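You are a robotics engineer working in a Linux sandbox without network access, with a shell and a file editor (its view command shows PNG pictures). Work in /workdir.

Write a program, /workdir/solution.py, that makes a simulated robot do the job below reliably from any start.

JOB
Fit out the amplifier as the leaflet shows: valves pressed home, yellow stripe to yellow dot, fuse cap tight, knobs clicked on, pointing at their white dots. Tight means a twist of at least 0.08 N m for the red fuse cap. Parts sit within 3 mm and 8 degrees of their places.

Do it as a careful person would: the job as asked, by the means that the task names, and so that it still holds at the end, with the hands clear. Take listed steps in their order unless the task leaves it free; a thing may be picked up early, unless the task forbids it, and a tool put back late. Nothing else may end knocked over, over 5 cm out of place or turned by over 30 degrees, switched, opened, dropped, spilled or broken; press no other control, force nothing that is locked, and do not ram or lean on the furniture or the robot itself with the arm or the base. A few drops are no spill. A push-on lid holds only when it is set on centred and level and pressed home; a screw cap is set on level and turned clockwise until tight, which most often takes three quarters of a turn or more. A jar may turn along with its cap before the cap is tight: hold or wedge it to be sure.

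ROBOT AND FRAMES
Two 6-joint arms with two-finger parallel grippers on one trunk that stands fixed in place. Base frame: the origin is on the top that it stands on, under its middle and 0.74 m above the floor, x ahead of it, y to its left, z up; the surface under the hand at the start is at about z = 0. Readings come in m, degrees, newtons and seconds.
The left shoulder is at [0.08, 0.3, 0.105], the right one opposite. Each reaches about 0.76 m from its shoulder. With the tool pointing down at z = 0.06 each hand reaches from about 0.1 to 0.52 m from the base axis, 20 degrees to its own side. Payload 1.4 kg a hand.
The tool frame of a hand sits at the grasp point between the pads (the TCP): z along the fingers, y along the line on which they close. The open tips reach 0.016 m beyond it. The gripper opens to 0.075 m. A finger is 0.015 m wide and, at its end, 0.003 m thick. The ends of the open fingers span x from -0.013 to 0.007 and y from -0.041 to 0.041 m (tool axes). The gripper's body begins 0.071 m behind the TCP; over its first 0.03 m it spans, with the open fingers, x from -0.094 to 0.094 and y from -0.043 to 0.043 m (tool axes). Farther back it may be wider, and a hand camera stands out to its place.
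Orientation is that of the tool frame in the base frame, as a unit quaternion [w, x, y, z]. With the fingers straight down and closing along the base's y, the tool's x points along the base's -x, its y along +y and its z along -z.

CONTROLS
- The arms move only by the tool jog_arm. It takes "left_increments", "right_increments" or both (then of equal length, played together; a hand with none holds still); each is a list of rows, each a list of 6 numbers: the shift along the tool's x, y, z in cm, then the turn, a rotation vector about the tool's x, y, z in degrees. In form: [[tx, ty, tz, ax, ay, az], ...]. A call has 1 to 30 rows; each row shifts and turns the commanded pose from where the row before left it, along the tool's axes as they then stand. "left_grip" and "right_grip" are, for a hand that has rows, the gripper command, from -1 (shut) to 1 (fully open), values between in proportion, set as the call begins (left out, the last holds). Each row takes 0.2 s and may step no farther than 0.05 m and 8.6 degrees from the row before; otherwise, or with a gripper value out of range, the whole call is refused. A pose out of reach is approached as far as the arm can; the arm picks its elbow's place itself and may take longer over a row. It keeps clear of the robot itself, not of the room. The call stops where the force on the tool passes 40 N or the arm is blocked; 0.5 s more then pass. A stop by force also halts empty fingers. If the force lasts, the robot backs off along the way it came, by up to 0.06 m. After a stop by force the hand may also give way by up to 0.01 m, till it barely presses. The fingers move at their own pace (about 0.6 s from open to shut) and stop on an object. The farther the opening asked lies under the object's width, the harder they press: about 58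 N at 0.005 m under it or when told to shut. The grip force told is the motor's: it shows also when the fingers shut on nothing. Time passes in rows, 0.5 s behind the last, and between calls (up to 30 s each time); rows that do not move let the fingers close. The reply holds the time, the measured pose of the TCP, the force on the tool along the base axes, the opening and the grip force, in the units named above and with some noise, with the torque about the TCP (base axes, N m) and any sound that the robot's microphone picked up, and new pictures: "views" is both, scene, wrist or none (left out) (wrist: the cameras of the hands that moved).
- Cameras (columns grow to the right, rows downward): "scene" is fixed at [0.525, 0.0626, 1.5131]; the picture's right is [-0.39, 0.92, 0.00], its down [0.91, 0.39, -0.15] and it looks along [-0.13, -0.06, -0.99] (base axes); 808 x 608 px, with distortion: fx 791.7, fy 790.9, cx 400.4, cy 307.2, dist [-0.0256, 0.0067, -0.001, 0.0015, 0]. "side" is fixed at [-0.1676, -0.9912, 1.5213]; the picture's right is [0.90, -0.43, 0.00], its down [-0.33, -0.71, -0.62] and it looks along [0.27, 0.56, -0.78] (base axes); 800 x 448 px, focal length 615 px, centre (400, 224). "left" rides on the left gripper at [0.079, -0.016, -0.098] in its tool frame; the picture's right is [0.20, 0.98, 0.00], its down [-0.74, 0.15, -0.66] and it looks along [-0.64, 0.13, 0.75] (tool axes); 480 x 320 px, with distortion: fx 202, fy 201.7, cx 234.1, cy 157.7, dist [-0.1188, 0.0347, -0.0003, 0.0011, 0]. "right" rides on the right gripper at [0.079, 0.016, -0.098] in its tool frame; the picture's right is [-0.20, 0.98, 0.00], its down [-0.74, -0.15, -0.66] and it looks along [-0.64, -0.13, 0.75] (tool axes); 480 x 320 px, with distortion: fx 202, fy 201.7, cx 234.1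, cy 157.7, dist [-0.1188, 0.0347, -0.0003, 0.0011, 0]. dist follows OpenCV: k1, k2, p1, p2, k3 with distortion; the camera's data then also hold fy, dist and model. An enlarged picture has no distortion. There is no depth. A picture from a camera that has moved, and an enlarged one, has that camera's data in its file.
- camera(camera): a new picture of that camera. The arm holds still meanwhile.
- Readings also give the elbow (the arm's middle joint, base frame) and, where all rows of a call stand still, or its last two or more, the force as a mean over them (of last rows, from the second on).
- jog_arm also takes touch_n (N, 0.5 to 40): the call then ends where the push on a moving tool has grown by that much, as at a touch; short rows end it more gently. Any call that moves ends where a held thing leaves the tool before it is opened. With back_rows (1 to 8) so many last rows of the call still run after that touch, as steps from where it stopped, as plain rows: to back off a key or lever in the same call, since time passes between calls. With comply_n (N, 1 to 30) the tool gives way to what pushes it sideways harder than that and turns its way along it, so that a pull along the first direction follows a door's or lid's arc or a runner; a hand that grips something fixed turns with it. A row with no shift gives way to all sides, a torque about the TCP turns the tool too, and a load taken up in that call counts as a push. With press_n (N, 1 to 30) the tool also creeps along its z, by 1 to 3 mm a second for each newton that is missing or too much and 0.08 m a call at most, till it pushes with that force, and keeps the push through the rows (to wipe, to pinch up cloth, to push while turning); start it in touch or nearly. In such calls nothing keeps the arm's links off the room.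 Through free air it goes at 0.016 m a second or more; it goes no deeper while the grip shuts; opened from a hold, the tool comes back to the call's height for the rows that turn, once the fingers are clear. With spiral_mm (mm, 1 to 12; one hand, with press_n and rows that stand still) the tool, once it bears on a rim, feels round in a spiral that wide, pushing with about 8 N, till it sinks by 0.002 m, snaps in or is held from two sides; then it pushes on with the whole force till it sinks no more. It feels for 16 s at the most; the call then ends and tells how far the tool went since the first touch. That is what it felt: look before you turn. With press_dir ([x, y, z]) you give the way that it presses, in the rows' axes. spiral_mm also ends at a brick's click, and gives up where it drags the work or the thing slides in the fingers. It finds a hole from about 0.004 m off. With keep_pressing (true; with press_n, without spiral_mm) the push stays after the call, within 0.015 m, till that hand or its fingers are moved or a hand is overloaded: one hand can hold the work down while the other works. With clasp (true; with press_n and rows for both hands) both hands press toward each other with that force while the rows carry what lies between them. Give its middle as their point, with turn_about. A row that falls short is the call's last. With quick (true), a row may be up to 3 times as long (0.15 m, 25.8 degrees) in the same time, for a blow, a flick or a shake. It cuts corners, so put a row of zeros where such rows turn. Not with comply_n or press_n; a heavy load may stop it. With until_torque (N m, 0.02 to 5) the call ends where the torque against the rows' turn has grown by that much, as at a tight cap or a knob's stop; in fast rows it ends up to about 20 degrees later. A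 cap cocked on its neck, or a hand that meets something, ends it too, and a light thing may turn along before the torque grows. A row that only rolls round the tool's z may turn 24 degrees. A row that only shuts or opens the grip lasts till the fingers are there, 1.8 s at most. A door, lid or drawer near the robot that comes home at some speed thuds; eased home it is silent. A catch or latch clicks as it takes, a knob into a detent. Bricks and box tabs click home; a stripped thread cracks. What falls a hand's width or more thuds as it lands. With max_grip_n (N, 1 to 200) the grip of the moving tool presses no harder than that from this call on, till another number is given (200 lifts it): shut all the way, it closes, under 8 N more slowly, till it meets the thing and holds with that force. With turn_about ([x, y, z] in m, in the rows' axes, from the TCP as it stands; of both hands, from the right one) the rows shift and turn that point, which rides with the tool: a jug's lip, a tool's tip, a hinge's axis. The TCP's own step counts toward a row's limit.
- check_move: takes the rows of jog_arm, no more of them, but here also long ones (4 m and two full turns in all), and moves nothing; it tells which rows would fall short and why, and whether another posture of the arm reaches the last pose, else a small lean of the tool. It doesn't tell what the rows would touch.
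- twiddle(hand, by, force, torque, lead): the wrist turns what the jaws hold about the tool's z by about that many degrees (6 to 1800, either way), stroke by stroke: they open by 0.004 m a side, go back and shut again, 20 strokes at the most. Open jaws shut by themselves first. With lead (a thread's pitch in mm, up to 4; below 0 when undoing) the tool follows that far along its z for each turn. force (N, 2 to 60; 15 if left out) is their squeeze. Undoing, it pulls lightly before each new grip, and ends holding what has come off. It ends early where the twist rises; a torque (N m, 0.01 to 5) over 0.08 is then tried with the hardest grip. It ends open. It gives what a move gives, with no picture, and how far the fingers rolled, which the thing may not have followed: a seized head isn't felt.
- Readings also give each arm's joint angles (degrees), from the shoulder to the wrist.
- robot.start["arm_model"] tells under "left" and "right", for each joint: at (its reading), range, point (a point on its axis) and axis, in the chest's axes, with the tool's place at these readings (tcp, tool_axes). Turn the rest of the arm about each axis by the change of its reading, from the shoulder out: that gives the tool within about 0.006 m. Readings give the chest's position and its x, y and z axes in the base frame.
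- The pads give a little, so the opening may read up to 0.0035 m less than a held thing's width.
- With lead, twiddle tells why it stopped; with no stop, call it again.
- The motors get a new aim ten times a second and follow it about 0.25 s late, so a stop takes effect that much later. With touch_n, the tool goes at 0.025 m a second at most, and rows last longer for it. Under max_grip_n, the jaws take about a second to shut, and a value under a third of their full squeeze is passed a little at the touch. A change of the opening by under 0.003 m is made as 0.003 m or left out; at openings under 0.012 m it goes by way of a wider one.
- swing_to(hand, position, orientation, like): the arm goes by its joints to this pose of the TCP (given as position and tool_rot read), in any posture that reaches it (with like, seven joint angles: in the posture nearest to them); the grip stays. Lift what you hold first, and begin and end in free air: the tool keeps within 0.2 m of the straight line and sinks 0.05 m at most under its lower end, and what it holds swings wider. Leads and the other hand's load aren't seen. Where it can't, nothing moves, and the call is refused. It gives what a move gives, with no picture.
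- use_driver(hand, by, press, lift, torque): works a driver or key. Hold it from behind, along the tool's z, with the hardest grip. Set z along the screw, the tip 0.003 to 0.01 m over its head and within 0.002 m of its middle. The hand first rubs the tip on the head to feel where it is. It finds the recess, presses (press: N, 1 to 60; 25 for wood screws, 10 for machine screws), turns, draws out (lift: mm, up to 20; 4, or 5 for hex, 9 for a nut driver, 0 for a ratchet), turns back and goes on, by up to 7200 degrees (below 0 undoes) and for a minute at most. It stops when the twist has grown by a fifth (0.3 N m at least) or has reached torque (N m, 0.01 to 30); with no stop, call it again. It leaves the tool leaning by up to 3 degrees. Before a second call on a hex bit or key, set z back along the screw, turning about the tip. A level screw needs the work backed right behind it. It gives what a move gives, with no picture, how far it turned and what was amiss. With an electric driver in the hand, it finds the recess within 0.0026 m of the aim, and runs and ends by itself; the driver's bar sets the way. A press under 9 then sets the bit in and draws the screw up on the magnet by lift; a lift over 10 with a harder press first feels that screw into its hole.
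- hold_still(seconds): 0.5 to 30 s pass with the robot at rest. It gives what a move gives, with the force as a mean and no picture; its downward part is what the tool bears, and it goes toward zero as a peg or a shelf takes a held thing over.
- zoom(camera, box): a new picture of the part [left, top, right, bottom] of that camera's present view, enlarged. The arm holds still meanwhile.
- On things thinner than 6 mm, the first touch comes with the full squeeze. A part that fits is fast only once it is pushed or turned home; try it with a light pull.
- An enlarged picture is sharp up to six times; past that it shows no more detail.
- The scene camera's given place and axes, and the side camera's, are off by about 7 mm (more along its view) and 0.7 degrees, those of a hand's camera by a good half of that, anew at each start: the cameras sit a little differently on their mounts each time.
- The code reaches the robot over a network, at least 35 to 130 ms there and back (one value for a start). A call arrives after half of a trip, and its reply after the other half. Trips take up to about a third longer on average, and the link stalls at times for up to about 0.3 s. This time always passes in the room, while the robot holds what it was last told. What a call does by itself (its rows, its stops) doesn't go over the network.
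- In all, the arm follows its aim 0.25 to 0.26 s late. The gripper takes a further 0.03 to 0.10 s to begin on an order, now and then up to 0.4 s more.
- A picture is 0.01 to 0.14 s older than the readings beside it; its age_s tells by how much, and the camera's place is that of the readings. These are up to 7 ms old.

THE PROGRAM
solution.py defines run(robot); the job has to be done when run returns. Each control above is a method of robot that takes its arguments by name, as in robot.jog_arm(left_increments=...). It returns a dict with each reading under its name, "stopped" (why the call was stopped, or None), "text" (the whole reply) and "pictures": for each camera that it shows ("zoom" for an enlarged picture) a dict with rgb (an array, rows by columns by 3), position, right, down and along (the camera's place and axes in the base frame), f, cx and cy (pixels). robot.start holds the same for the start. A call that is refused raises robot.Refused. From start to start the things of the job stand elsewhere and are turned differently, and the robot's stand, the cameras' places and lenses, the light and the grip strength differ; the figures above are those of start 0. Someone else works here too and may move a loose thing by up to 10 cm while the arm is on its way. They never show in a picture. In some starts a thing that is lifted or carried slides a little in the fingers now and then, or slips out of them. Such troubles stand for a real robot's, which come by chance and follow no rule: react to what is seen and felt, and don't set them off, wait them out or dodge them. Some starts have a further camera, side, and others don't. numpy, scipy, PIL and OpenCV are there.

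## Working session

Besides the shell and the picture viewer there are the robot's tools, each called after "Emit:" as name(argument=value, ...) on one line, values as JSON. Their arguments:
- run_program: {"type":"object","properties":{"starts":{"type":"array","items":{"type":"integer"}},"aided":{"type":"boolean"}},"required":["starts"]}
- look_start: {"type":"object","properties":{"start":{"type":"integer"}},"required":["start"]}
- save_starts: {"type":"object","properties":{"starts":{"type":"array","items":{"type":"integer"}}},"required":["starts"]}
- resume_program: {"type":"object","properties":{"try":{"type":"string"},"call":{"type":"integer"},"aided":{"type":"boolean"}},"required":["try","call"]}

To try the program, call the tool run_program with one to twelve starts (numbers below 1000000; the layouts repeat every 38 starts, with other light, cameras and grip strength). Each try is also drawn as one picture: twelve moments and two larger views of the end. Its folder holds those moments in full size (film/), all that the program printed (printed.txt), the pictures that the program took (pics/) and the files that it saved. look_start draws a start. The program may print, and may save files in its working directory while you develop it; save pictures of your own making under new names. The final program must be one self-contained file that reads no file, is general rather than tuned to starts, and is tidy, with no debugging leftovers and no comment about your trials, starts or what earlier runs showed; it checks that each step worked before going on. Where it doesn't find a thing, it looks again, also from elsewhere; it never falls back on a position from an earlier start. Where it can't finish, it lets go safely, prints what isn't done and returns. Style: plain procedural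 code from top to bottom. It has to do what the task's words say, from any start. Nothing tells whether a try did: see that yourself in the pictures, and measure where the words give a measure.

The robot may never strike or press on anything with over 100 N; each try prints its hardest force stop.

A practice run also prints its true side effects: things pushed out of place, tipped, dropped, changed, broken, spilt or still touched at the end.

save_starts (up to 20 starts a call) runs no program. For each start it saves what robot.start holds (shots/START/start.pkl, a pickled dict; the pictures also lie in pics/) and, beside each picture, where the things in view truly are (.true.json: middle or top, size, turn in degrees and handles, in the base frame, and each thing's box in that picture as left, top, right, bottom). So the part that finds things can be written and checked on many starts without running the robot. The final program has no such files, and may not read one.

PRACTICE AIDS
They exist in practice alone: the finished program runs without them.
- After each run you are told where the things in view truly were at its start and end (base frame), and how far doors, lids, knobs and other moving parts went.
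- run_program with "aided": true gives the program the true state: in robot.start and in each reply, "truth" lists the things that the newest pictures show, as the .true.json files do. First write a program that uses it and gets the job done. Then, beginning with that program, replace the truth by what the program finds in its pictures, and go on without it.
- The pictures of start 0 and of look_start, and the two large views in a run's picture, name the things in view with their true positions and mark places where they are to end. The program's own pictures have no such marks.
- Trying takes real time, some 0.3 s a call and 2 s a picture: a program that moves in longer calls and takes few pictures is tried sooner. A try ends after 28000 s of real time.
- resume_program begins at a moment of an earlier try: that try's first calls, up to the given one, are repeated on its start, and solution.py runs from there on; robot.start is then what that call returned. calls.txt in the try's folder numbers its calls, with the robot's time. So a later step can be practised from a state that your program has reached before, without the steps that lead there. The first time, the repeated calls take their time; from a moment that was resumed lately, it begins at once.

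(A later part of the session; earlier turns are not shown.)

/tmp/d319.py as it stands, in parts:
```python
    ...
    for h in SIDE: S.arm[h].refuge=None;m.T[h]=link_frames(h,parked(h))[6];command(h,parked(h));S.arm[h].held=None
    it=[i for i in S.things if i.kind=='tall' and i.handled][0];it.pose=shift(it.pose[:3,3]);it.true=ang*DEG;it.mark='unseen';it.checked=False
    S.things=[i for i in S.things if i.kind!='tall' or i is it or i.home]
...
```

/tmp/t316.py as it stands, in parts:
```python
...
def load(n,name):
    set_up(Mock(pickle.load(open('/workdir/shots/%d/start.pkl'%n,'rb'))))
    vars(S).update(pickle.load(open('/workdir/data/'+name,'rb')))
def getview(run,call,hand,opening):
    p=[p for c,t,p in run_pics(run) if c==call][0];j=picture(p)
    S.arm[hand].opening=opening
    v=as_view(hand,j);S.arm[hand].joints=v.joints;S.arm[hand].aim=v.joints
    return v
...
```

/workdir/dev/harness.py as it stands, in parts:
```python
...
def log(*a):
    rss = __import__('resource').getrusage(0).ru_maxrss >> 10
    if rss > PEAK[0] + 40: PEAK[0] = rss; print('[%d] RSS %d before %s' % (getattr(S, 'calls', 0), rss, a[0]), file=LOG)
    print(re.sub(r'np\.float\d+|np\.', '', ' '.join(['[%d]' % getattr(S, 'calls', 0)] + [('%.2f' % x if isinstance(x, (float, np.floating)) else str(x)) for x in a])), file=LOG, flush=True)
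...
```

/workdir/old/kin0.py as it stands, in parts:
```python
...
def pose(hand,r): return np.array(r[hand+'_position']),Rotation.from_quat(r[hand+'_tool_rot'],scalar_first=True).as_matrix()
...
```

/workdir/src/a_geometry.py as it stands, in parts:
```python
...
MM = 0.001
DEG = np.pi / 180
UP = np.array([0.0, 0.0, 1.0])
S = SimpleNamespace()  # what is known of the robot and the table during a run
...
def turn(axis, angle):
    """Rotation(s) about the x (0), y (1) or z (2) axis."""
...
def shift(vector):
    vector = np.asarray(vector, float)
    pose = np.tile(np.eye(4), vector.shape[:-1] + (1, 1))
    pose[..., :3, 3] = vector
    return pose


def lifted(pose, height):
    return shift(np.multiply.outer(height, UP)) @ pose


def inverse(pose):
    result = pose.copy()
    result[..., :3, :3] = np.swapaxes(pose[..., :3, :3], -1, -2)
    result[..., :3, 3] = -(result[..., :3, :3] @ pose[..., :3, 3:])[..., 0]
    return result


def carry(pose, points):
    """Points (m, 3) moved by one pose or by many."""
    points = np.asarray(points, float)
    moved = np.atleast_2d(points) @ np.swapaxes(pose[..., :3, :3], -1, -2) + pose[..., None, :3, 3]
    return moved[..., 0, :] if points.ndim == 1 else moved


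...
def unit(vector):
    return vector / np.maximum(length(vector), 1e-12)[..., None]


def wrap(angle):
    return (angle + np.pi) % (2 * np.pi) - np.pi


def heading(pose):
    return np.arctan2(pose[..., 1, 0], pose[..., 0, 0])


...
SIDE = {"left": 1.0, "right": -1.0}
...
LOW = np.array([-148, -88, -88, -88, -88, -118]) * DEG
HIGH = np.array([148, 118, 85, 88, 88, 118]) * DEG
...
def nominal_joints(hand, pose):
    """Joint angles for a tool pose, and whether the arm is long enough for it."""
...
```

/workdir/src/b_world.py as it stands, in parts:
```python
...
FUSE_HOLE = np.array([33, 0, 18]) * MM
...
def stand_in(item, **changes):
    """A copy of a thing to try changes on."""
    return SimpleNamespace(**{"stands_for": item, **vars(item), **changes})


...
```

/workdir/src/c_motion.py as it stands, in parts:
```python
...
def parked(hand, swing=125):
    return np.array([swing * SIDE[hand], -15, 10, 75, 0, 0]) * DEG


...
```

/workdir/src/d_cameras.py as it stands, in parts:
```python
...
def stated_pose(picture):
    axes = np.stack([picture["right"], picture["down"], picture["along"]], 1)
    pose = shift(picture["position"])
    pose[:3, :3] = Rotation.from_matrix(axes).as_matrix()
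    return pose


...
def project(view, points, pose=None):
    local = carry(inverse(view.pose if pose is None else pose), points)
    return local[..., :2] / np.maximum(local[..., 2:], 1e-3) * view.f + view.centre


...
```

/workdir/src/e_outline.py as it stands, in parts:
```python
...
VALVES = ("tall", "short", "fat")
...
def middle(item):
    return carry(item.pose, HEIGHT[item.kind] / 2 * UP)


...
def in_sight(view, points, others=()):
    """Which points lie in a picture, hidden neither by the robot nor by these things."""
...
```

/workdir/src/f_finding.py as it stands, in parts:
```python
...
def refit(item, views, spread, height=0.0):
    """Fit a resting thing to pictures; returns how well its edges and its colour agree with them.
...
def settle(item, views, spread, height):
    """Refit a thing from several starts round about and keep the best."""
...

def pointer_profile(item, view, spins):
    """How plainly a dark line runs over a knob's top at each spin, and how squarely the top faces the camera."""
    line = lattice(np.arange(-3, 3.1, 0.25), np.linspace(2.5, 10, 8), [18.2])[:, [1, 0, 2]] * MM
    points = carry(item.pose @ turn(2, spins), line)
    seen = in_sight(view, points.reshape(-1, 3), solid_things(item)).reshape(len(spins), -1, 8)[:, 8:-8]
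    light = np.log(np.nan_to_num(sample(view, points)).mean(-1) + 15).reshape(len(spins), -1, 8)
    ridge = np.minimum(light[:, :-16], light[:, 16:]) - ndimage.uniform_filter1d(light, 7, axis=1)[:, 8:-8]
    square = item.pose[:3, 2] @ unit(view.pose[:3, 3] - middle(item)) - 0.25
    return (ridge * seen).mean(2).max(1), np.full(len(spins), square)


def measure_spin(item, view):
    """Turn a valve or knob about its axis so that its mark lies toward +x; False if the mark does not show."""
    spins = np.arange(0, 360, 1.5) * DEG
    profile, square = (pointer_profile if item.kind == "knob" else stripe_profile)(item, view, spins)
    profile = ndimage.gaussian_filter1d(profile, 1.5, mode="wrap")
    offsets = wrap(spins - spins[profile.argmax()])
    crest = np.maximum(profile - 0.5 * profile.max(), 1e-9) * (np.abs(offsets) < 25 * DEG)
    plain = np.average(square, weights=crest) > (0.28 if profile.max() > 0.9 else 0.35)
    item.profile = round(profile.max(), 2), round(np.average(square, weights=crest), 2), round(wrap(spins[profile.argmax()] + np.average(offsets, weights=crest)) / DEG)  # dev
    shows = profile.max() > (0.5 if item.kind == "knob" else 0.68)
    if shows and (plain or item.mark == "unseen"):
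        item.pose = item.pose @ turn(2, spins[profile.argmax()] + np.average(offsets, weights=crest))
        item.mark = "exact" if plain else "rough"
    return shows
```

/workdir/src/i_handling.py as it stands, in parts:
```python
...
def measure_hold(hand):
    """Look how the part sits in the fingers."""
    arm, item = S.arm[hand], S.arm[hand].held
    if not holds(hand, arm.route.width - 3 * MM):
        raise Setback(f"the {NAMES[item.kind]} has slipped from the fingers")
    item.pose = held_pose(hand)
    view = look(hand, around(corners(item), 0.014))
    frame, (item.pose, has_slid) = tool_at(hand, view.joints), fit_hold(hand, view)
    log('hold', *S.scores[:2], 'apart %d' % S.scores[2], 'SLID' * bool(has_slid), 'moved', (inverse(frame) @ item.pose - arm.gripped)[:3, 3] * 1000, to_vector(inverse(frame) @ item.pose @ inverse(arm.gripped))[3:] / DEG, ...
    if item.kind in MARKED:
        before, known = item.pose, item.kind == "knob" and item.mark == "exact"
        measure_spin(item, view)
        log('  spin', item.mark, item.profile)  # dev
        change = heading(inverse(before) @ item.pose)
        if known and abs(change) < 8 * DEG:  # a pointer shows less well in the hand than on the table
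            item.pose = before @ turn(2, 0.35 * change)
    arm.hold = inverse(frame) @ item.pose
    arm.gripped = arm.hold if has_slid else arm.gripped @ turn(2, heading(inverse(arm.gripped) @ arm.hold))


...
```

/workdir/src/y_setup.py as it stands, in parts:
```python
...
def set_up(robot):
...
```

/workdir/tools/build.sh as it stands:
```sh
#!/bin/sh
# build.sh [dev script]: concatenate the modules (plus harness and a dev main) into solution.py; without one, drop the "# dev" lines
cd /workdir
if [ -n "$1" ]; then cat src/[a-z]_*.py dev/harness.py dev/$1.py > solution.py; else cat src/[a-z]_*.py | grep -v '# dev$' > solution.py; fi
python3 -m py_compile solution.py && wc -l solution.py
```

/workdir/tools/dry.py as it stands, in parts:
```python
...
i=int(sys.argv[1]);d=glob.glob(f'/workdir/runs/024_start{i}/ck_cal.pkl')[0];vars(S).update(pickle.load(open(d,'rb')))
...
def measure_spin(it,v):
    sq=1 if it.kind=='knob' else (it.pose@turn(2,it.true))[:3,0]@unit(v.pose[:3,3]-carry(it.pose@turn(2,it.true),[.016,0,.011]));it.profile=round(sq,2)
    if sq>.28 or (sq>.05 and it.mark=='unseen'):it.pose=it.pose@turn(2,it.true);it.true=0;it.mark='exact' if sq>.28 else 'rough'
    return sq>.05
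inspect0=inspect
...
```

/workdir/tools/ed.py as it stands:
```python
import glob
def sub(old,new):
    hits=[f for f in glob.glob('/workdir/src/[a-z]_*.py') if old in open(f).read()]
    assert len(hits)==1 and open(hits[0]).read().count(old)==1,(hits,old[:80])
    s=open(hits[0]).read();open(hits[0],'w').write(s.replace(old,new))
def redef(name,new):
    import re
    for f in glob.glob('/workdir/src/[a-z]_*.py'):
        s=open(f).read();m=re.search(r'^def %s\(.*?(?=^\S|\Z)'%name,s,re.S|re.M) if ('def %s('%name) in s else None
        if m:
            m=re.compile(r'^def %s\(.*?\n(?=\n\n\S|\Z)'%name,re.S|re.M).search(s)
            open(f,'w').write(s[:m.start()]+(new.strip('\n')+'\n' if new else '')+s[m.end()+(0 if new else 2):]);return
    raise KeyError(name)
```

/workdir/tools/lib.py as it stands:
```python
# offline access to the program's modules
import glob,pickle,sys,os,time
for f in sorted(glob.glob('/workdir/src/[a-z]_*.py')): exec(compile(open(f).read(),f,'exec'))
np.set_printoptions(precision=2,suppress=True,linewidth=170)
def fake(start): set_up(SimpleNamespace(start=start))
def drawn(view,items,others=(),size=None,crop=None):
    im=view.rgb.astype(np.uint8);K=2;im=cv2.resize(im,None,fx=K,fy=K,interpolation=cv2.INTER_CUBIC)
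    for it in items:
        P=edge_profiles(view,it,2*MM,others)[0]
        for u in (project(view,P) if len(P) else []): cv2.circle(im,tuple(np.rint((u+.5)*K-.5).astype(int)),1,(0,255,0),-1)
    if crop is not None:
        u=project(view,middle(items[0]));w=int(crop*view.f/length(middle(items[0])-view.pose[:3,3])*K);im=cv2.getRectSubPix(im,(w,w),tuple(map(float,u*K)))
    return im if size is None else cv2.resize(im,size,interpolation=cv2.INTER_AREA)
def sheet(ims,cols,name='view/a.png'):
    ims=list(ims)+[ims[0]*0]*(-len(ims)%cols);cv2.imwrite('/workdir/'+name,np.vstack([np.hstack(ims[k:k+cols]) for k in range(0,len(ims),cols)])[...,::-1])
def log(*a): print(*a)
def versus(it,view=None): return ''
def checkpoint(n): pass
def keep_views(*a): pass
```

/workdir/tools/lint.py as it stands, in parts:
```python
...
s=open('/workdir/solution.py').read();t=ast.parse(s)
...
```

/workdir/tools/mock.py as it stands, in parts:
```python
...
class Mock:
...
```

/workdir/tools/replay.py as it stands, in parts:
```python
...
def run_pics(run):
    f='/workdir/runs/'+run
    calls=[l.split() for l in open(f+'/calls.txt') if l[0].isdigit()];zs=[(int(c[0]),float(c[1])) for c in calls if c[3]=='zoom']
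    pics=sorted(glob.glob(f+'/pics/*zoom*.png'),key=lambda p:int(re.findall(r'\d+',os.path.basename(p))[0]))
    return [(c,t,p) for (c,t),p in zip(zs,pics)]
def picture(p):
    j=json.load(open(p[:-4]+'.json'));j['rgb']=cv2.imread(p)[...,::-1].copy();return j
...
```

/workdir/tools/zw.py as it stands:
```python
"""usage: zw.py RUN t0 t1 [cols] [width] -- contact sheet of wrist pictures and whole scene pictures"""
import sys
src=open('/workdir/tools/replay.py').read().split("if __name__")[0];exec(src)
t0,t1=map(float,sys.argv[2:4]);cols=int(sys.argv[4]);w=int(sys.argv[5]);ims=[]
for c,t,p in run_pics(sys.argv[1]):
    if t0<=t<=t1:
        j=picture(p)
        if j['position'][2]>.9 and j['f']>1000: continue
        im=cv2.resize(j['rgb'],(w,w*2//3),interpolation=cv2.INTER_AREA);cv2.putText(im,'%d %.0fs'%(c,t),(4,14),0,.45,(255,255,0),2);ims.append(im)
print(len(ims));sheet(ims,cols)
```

```bash
cd /workdir; export OMP_NUM_THREADS=1 OPENBLAS_NUM_THREADS=1; python3 tools/zw.py 054_start319 330 520 5 320; cat > /tmp/t319b.py <<'E'
exec(open('/tmp/t316.py').read().split("if __name__=='__main__':\n    load")[0])
run='054_start319';set_up(Mock(pickle.load(open('/workdir/shots/319/start.pkl','rb'))));vars(S).update(pickle.load(open('/tmp/s319.pkl','rb')))
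it=[i for i in S.things if i.kind=='tall' and i.handled][0];hole=shift(it.pose[:3,3])
for c,t,p in run_pics(run):
    if 330<t<520:
        j=picture(p);out=[]
        if j['position'][2]>.9: continue
        for h in SIDE:
            for k in SIDE:S.arm[k].joints=parked(k)
            q,ok=nominal_joints(h,stated_pose(j)@inverse(S.arm[h].mount))
            if not ok or (q<LOW-.05).any() or (q>HIGH+.05).any(): continue
            v=getview(run,c,h,.029);best=None
            for dz in (0,.02):
                it.pose=lifted(hole,dz);it.mark='unseen';s=settle(it,[v],2.5*MM,2*MM)
                if best is None or s>best[0]: best=(s,it.pose)
            it.pose=best[1];measure_spin(it,v);out.append((h,round(float(best[0]),2),round(float(it.pose[2,3])*1000),it.mark,round(heading(it.pose)/DEG),[float(x) for x in it.profile[:2]],'az',round(np.arctan2(*(v.pose-it.pose)[1::-1,3])/DEG)))
        print(c,round(t),*out)
E
python3 /tmp/t319b.py
```

```text
16
190 342 ('left', 0.0, 18, 'unseen', 0, [0.0, -0.54], 'az', 124)
193 348 ('left', 0.0, 18, 'unseen', 0, [0.0, -0.38], 'az', 112)
205 359 ('left', 0.11, 18, 'unseen', 0, [0.0, 0.13], 'az', 110)
207 368 ('left', 0.69, 37, 'rough', 54, [0.99, 0.14], 'az', 127) ('right', 0.63, 39, 'rough', 59, [1.0, 0.15], 'az', 131)
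208 368 ('left', 0.62, 37, 'rough', 55, [0.94, 0.14], 'az', 127) ('right', 0.58, 39, 'rough', 60, [0.95, 0.16], 'az', 131)
220 392 ('left', 0.57, 18, 'unseen', 0, [0.49, 0.08], 'az', 132) ('right', 0.64, 17, 'rough', 55, [0.87, 0.03], 'az', 135)
225 409 ('left', 0.71, 16, 'rough', 49, [0.98, 0.11], 'az', 125)
242 424 ('left', 0.68, 32, 'rough', 55, [0.99, 0.14], 'az', 127) ('right', 0.63, 34, 'rough', 59, [0.96, 0.15], 'az', 131)
244 428 ('left', 0.7, 37, 'rough', 54, [1.0, 0.13], 'az', 127) ('right', 0.65, 39, 'rough', 59, [1.0, 0.15], 'az', 131)
245 428 ('left', 0.64, 38, 'rough', 57, [0.93, 0.17], 'az', 127) ('right', 0.59, 39, 'rough', 61, [0.97, 0.17], 'az', 131)
259 454 ('left', 0.56, 18, 'unseen', 0, [0.61, 0.06], 'az', 128) ('right', 0.64, 16, 'rough', 52, [0.84, 0.05], 'az', 131)
265 471 ('left', 0.7, 16, 'rough', 49, [0.98, 0.11], 'az', 124)
281 485 ('left', 0.67, 33, 'rough', 55, [0.93, 0.14], 'az', 127) ('right', 0.65, 35, 'rough', 59, [0.94, 0.15], 'az', 131)
283 490 ('left', 0.69, 34, 'rough', 54, [0.97, 0.13], 'az', 127) ('right', 0.64, 36, 'rough', 59, [0.99, 0.15], 'az', 131)
284 491 ('left', 0.62, 33, 'rough', 55, [0.97, 0.15], 'az', 127) ('right', 0.57, 36, 'rough', 61, [0.97, 0.17], 'az', 131)
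297 515 ('right', 0.56, 16, 'rough', 51, [0.91, 0.02], 'az', 129)
```

View /workdir/view/a.png

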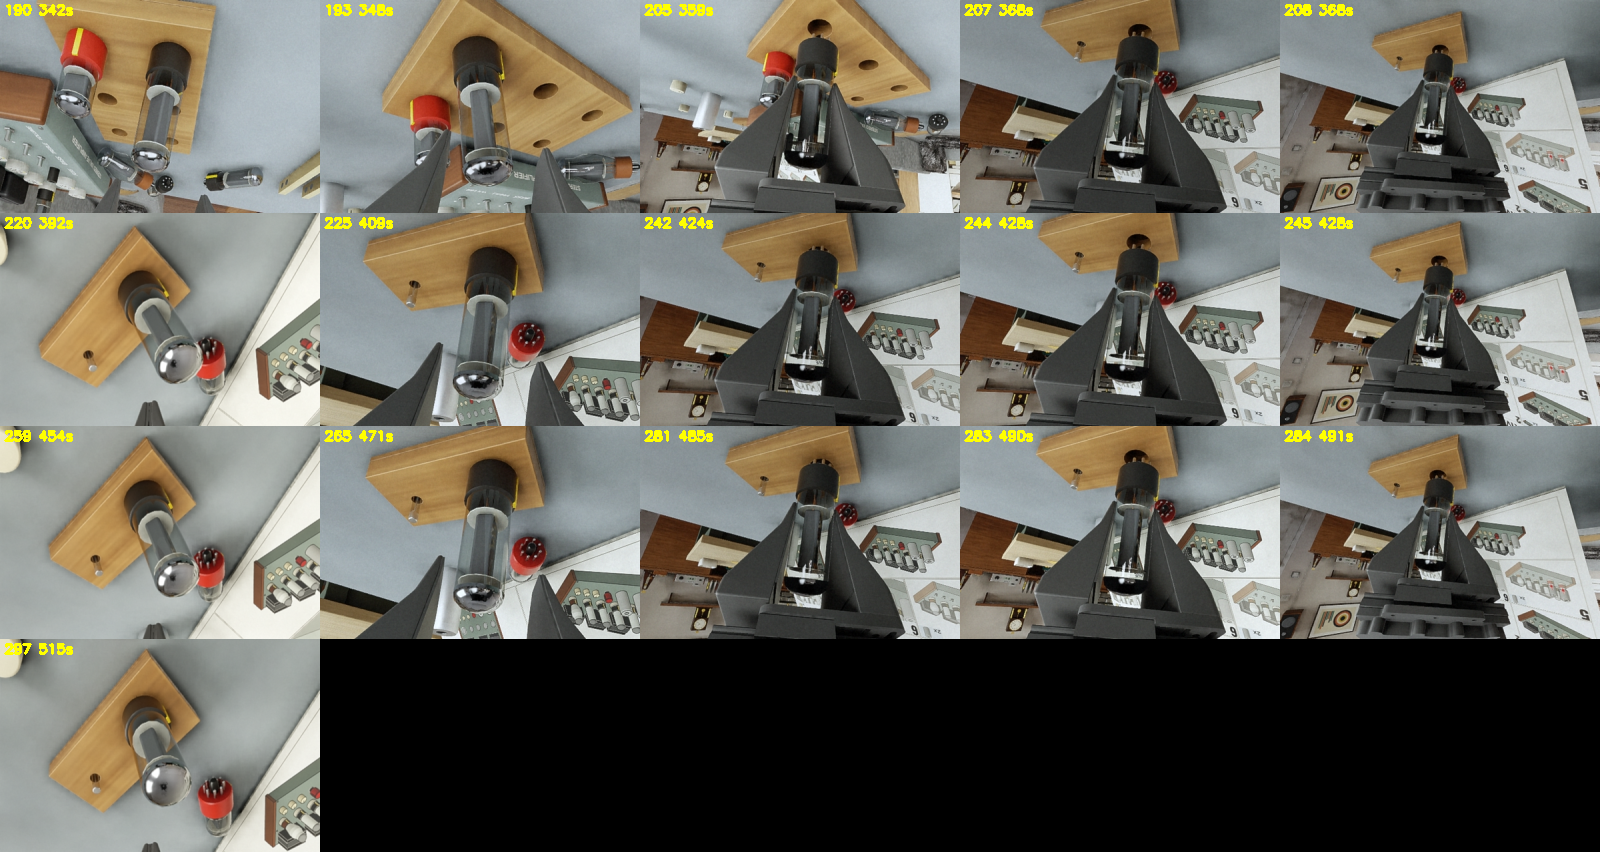

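```bash
cd /workdir; export OMP_NUM_THREADS=1 OPENBLAS_NUM_THREADS=1; cat > /tmp/e5.py <<'E'
exec(open('/workdir/tools/ed.py').read())
sub('''    if shows and (plain or item.mark == "unseen"):
        item.pose = item.pose @ turn(2, spins[profile.argmax()] + np.average(offsets, weights=crest))
        item.mark = "exact" if plain else "rough"
''','''    spin = wrap(spins[profile.argmax()] + np.average(offsets, weights=crest))
    if shows and (plain or item.mark == "unseen" or (item.mark == "rough" and abs(spin) > 20 * DEG)):
        item.pose, item.mark = item.pose @ turn(2, spin), "exact" if plain else "rough"
''')
E
python3 /tmp/e5.py; sed "s/it.pose=shift(it.pose\[:3,3\]);it.true=ang\*DEG;it.mark='unseen'/it.pose=shift(it.pose[:3,3])@turn(2,ang*DEG);it.true=(52-ang)*DEG;it.mark='rough'/" /tmp/d319.py > /tmp/d319b.py; sed -i "s/if sq>.28 or (sq>.05 and it.mark=='unseen')/if sq>.28 or (sq>0 and (it.mark=='unseen' or (os.environ.get('NEW') and it.mark=='rough' and abs(wrap(it.true))>.35)))/; s/return sq>.05/return sq>0/" tools/dry.py; (timeout 400 python3 /tmp/d319b.py 7 -99 100 115 130 > /tmp/o1.txt 2>&1 &  timeout 400 python3 /tmp/d319b.py 7 0 100 115 130 > /tmp/o2.txt 2>&1; wait); NEW=1 python3 /tmp/d319b.py 7 0 100 115 130 > /tmp/o3.txt; for k in 1 2 3; do tail -n 12 /tmp/o$k.txt; echo; done
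```

```text
100.0 ok [('r', 52, 'u'), ('r', -148, 'e'), ('l', 60, 'e')] 18
115.0 ok [('r', 52, 'u'), ('r', -148, 'e'), ('l', 60, 'e')] 18
130.0 ok [('r', 52, 'u'), ('r', -148, 'e'), ('l', 60, 'e')] 18

100.0 ok [('r', 52, 'u'), ('r', -148, 'e'), ('l', 60, 'e')] 18
115.0 ok [('r', 52, 'u'), ('r', -148, 'e'), ('l', 60, 'e')] 19
130.0 ok [('r', 52, 'u'), ('r', -148, 'e'), ('l', 60, 'e')] 18

100.0 ok [('r', 52, 'u'), ('r', -148, 'e'), ('l', 60, 'e')] 16
115.0 ok [('r', 52, 'u'), ('r', -148, 'e'), ('l', 60, 'e')] 17
130.0 ok [('r', 52, 'u'), ('r', -148, 'e'), ('l', 60, 'e')] 16
```

```bash
cd /workdir; export OMP_NUM_THREADS=1 OPENBLAS_NUM_THREADS=1; sed -i "s/(sq>0 and/(sq>-.15 and/; s/return sq>0$/return sq>-.15/" tools/dry.py; grep -n "sq>" tools/dry.py | cut -c1-150; (timeout 400 python3 /tmp/d319b.py 6 -99 115 > /tmp/o1.txt 2>&1 &  timeout 400 python3 /tmp/d319b.py 6 0 115 > /tmp/o2.txt 2>&1; wait); NEW=1 python3 /tmp/d319b.py 6 0 115 > /tmp/o3.txt; for k in 1 2 3; do tail -n 12 /tmp/o$k.txt; echo; done
```

```text
14:    if sq>.28 or (sq>-.15 and (it.mark=='unseen' or (os.environ.get('NEW') and it.mark=='rough' and abs(wrap(it.true))>.35))):it.pose=it.pose@turn(
15:    return sq>-.15
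115.0 ok [('r', 52, 'u'), ('r', -148, 'e'), ('l', 60, 'e')] 17

115.0 ok [('r', 52, 'u'), ('r', -148, 'e'), ('l', 60, 'e')] 17

115.0 ok [('r', 52, 'u'), ('r', -148, 'e'), ('l', 60, 'e')] 19
```

```bash
cd /workdir; export OMP_NUM_THREADS=1 OPENBLAS_NUM_THREADS=1; sed -i "s/^start=int(sys.argv\[2\])/start=int(sys.argv[2]);inspect=lambda it,*a:setattr(it,'checked',True)/" /tmp/d319b.py; (timeout 400 python3 /tmp/d319b.py 6 -99 115 > /tmp/o1.txt 2>&1 &  timeout 400 python3 /tmp/d319b.py 6 0 115 > /tmp/o2.txt 2>&1; wait); NEW=1 python3 /tmp/d319b.py 6 0 115 > /tmp/o3.txt; for k in 1 2 3; do tail -n 12 /tmp/o$k.txt; echo; done
```

```text
115.0 LOOP [('l', 52, 'r'), ('l', 7, 'r'), ('l', 7, 'r'), ('l', 7, 'r'), ('l', 7, 'r'), ('l', 7, 'r'), ('l', 7, 'r')] 31

115.0 LOOP [('l', 52, 'r'), ('l', 7, 'r'), ('l', 7, 'r'), ('l', 28, 'r'), ('l', 88, 'r'), ('l', 128, 'r'), ('l', 28, 'r')] 32

115.0 LOOP [('l', 52, 'r'), ('l', 7, 'r'), ('l', 7, 'r'), ('l', 28, 'r'), ('l', 88, 'r'), ('l', 128, 'r'), ('l', 28, 'r')] 30
```

```bash
cd /workdir; export OMP_NUM_THREADS=1 OPENBLAS_NUM_THREADS=1; cat > /tmp/e6.py <<'E'
exec(open('/workdir/tools/ed.py').read())
sub('''        measure_spin(item, view)
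        log('  spin', item.mark, item.profile)  # dev
''','''        if not measure_spin(item, view) and item.kind in VALVES and item.mark != "exact" and stripe_due(item, view):
            item.pose, item.mark = item.pose @ turn(2, 130 * DEG), "unseen"  # it has to be on another side
        log('  spin', item.mark, item.profile)  # dev
''')
sub('''def pointer_profile(item, view, spins):''','''def stripe_due(item, view):
    """Whether a view plainly shows the side of a valve on which its stripe is thought to be."""
    point = carry(item.pose, np.array([16.4, 0, 11]) * MM)
    return item.pose[:3, 0] @ unit(view.pose[:3, 3] - point) > 0.3 and in_sight(view, point[None])[0]


def pointer_profile(item, view, spins):''')
E
python3 /tmp/e6.py; sed -i "s/return sq>-.15/return sq>.0/; s/(sq>-.15 and/(sq>0 and/" tools/dry.py; export NEW=1; (timeout 400 python3 /tmp/d319b.py 6 0 115 130 > /tmp/o1.txt 2>&1 &  timeout 400 python3 /tmp/d319b.py 6 0 200 -60 > /tmp/o2.txt 2>&1; wait); for k in 1 2; do tail -n 12 /tmp/o$k.txt; echo; done
```

```text
115.0 ok [('l', 52, 'r'), ('l', 140, 'e')] 11
130.0 ok [('l', 52, 'r'), ('l', 120, 'e')] 11

200.0 ok [('l', 52, 'r')] 6
-60.0 ok [('r', 52, 'r'), ('l', 60, 'r'), ('l', 60, 'r')] 14
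```

```bash
cd /workdir; export OMP_NUM_THREADS=1 OPENBLAS_NUM_THREADS=1; cat > /tmp/tfu.py <<'E'
exec(open('/tmp/t316.py').read().split("if __name__=='__main__':\n    load")[0])
ims=[]
for run in ('052_start273','052_start279','054_start314','054_start316','054_start317','054_start319'):
    n=int(run[-3:]);load(n,'rp_%s.pkl'%run)
    fs=[i for i in S.things if i.kind=='fuse'];blk=[i for i in S.things if i.kind=='small block']
    if not fs: continue
    fuse=fs[0];p0=blk[0].pose@shift(FUSE_HOLE-14*MM*UP);k=0
    for c,t,p in run_pics(run):
        j=json.load(open(p[:-4]+'.json'))
        if j['position'][2]>.9 or j['f']<450: continue
        P=stated_pose(j);u=carry(inverse(P),middle(fuse))
        if u[2]<0 or u[2]>.36: continue
        u=u[:2]/u[2]*j['f']+[j['cx'],j['cy']]
        if np.abs(u-[240,160]).max()>260: continue
        best=None
        for h in SIDE:
            q,ok=nominal_joints(h,P@inverse(S.arm[h].mount))
            if not ok or (q<LOW-.05).any() or (q>HIGH+.05).any(): continue
            for kk in SIDE:S.arm[kk].joints=parked(kk)
            v=getview(run,c,h,.02)
            if np.abs(project(v,middle(fuse))-[240,160]).max()>60: continue
            a=stand_in(fuse);sa=refit(a,[v],2*MM,0);b=stand_in(a);sb=settle(b,[v],2.5*MM,0)
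            if best is None or sb>best[0]: best=(sb,sa,a,b,v,h)
        if best and best[0]>.4 and k<2:
            sb,sa,a,b,v,h=best;k+=1
            print(run,c,h,round(sa,2),round(sb,2),'moved',(b.pose-a.pose)[:2,3]*1000,'from hole',(b.pose-p0)[:2,3]*1000);ims.append(drawn(v,[b],size=(260,260),crop=.05))
sheet(ims,6)
E
python3 /tmp/tfu.py 2>&1 | tail -20 & (tools/build.sh; python3 tools/lint.py; NEW=1 python3 tools/dry.py 38 2>&1 | tail -n 3); wait
```

```text
2596 solution.py
052_start273 122 right 0.63 0.62 moved [ 0.01 -0.02] from hole [0.97 1.28]
052_start273 662 right 0.4 0.47 moved [-6.7  2.1] from hole [-3.73  4.12]
052_start279 133 right 0.66 0.66 moved [ 0. -0.] from hole [-0.81 -0.53]
052_start279 990 right 0.72 0.72 moved [ 0.01 -0.  ] from hole [ 0.51 -0.83]
054_start314 138 right 0.57 0.64 moved [5.   3.04] from hole [ 0.83 -1.34]
054_start316 116 right 0.67 0.66 moved [ 0.02 -0.01] from hole [-0.1  -3.34]
054_start316 671 right 0.59 0.73 moved [-1.79  4.81] from hole [-1.44  0.34]
054_start317 137 right 0.7 0.7 moved [ 0. -0.] from hole [ 1.46 -2.5 ]
054_start317 323 right 0.65 0.65 moved [-0.03  0.07] from hole [ 2.99 -0.19]
054_start319 121 right 0.61 0.61 moved [-0.  0.] from hole [ 0.03 -0.19]
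unused ['run']
default never overridden circle y
attrs never read set()
robot time 1208 calls 639 cpu 101
```

View /workdir/view/a.png

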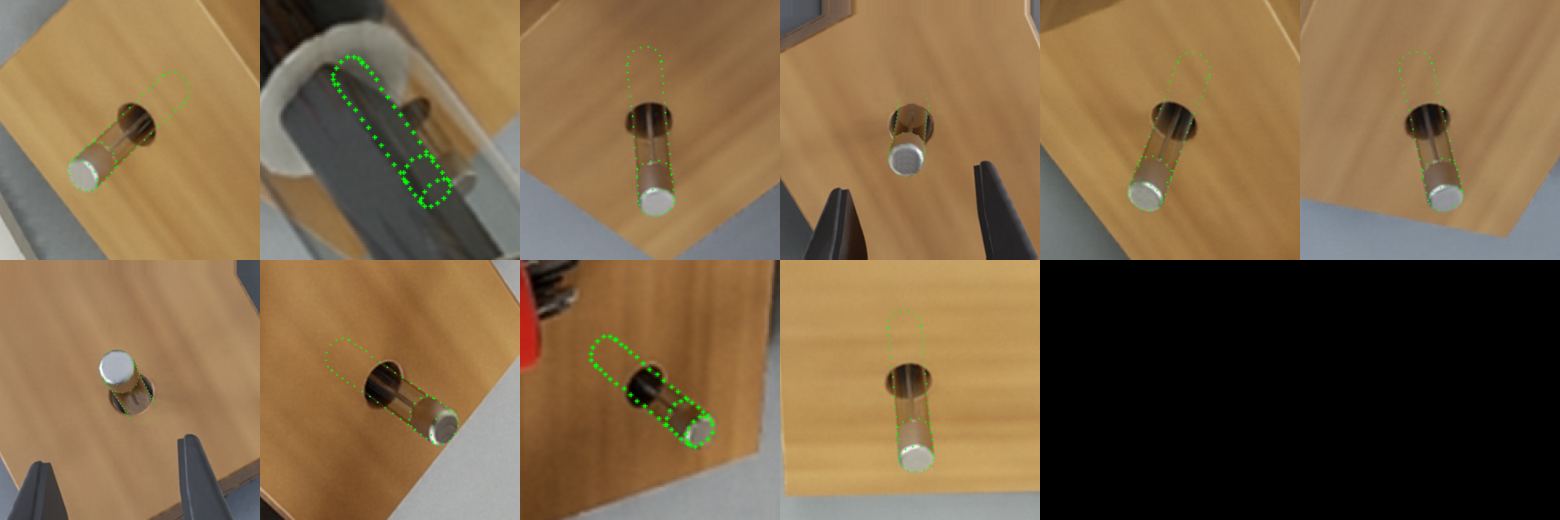

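```bash
cd /workdir; cp solution.py old/solution_055.py; rm -rf old/src_055; cp -r src old/src_055; grep -c "# dev" solution.py
```

```text
0
```

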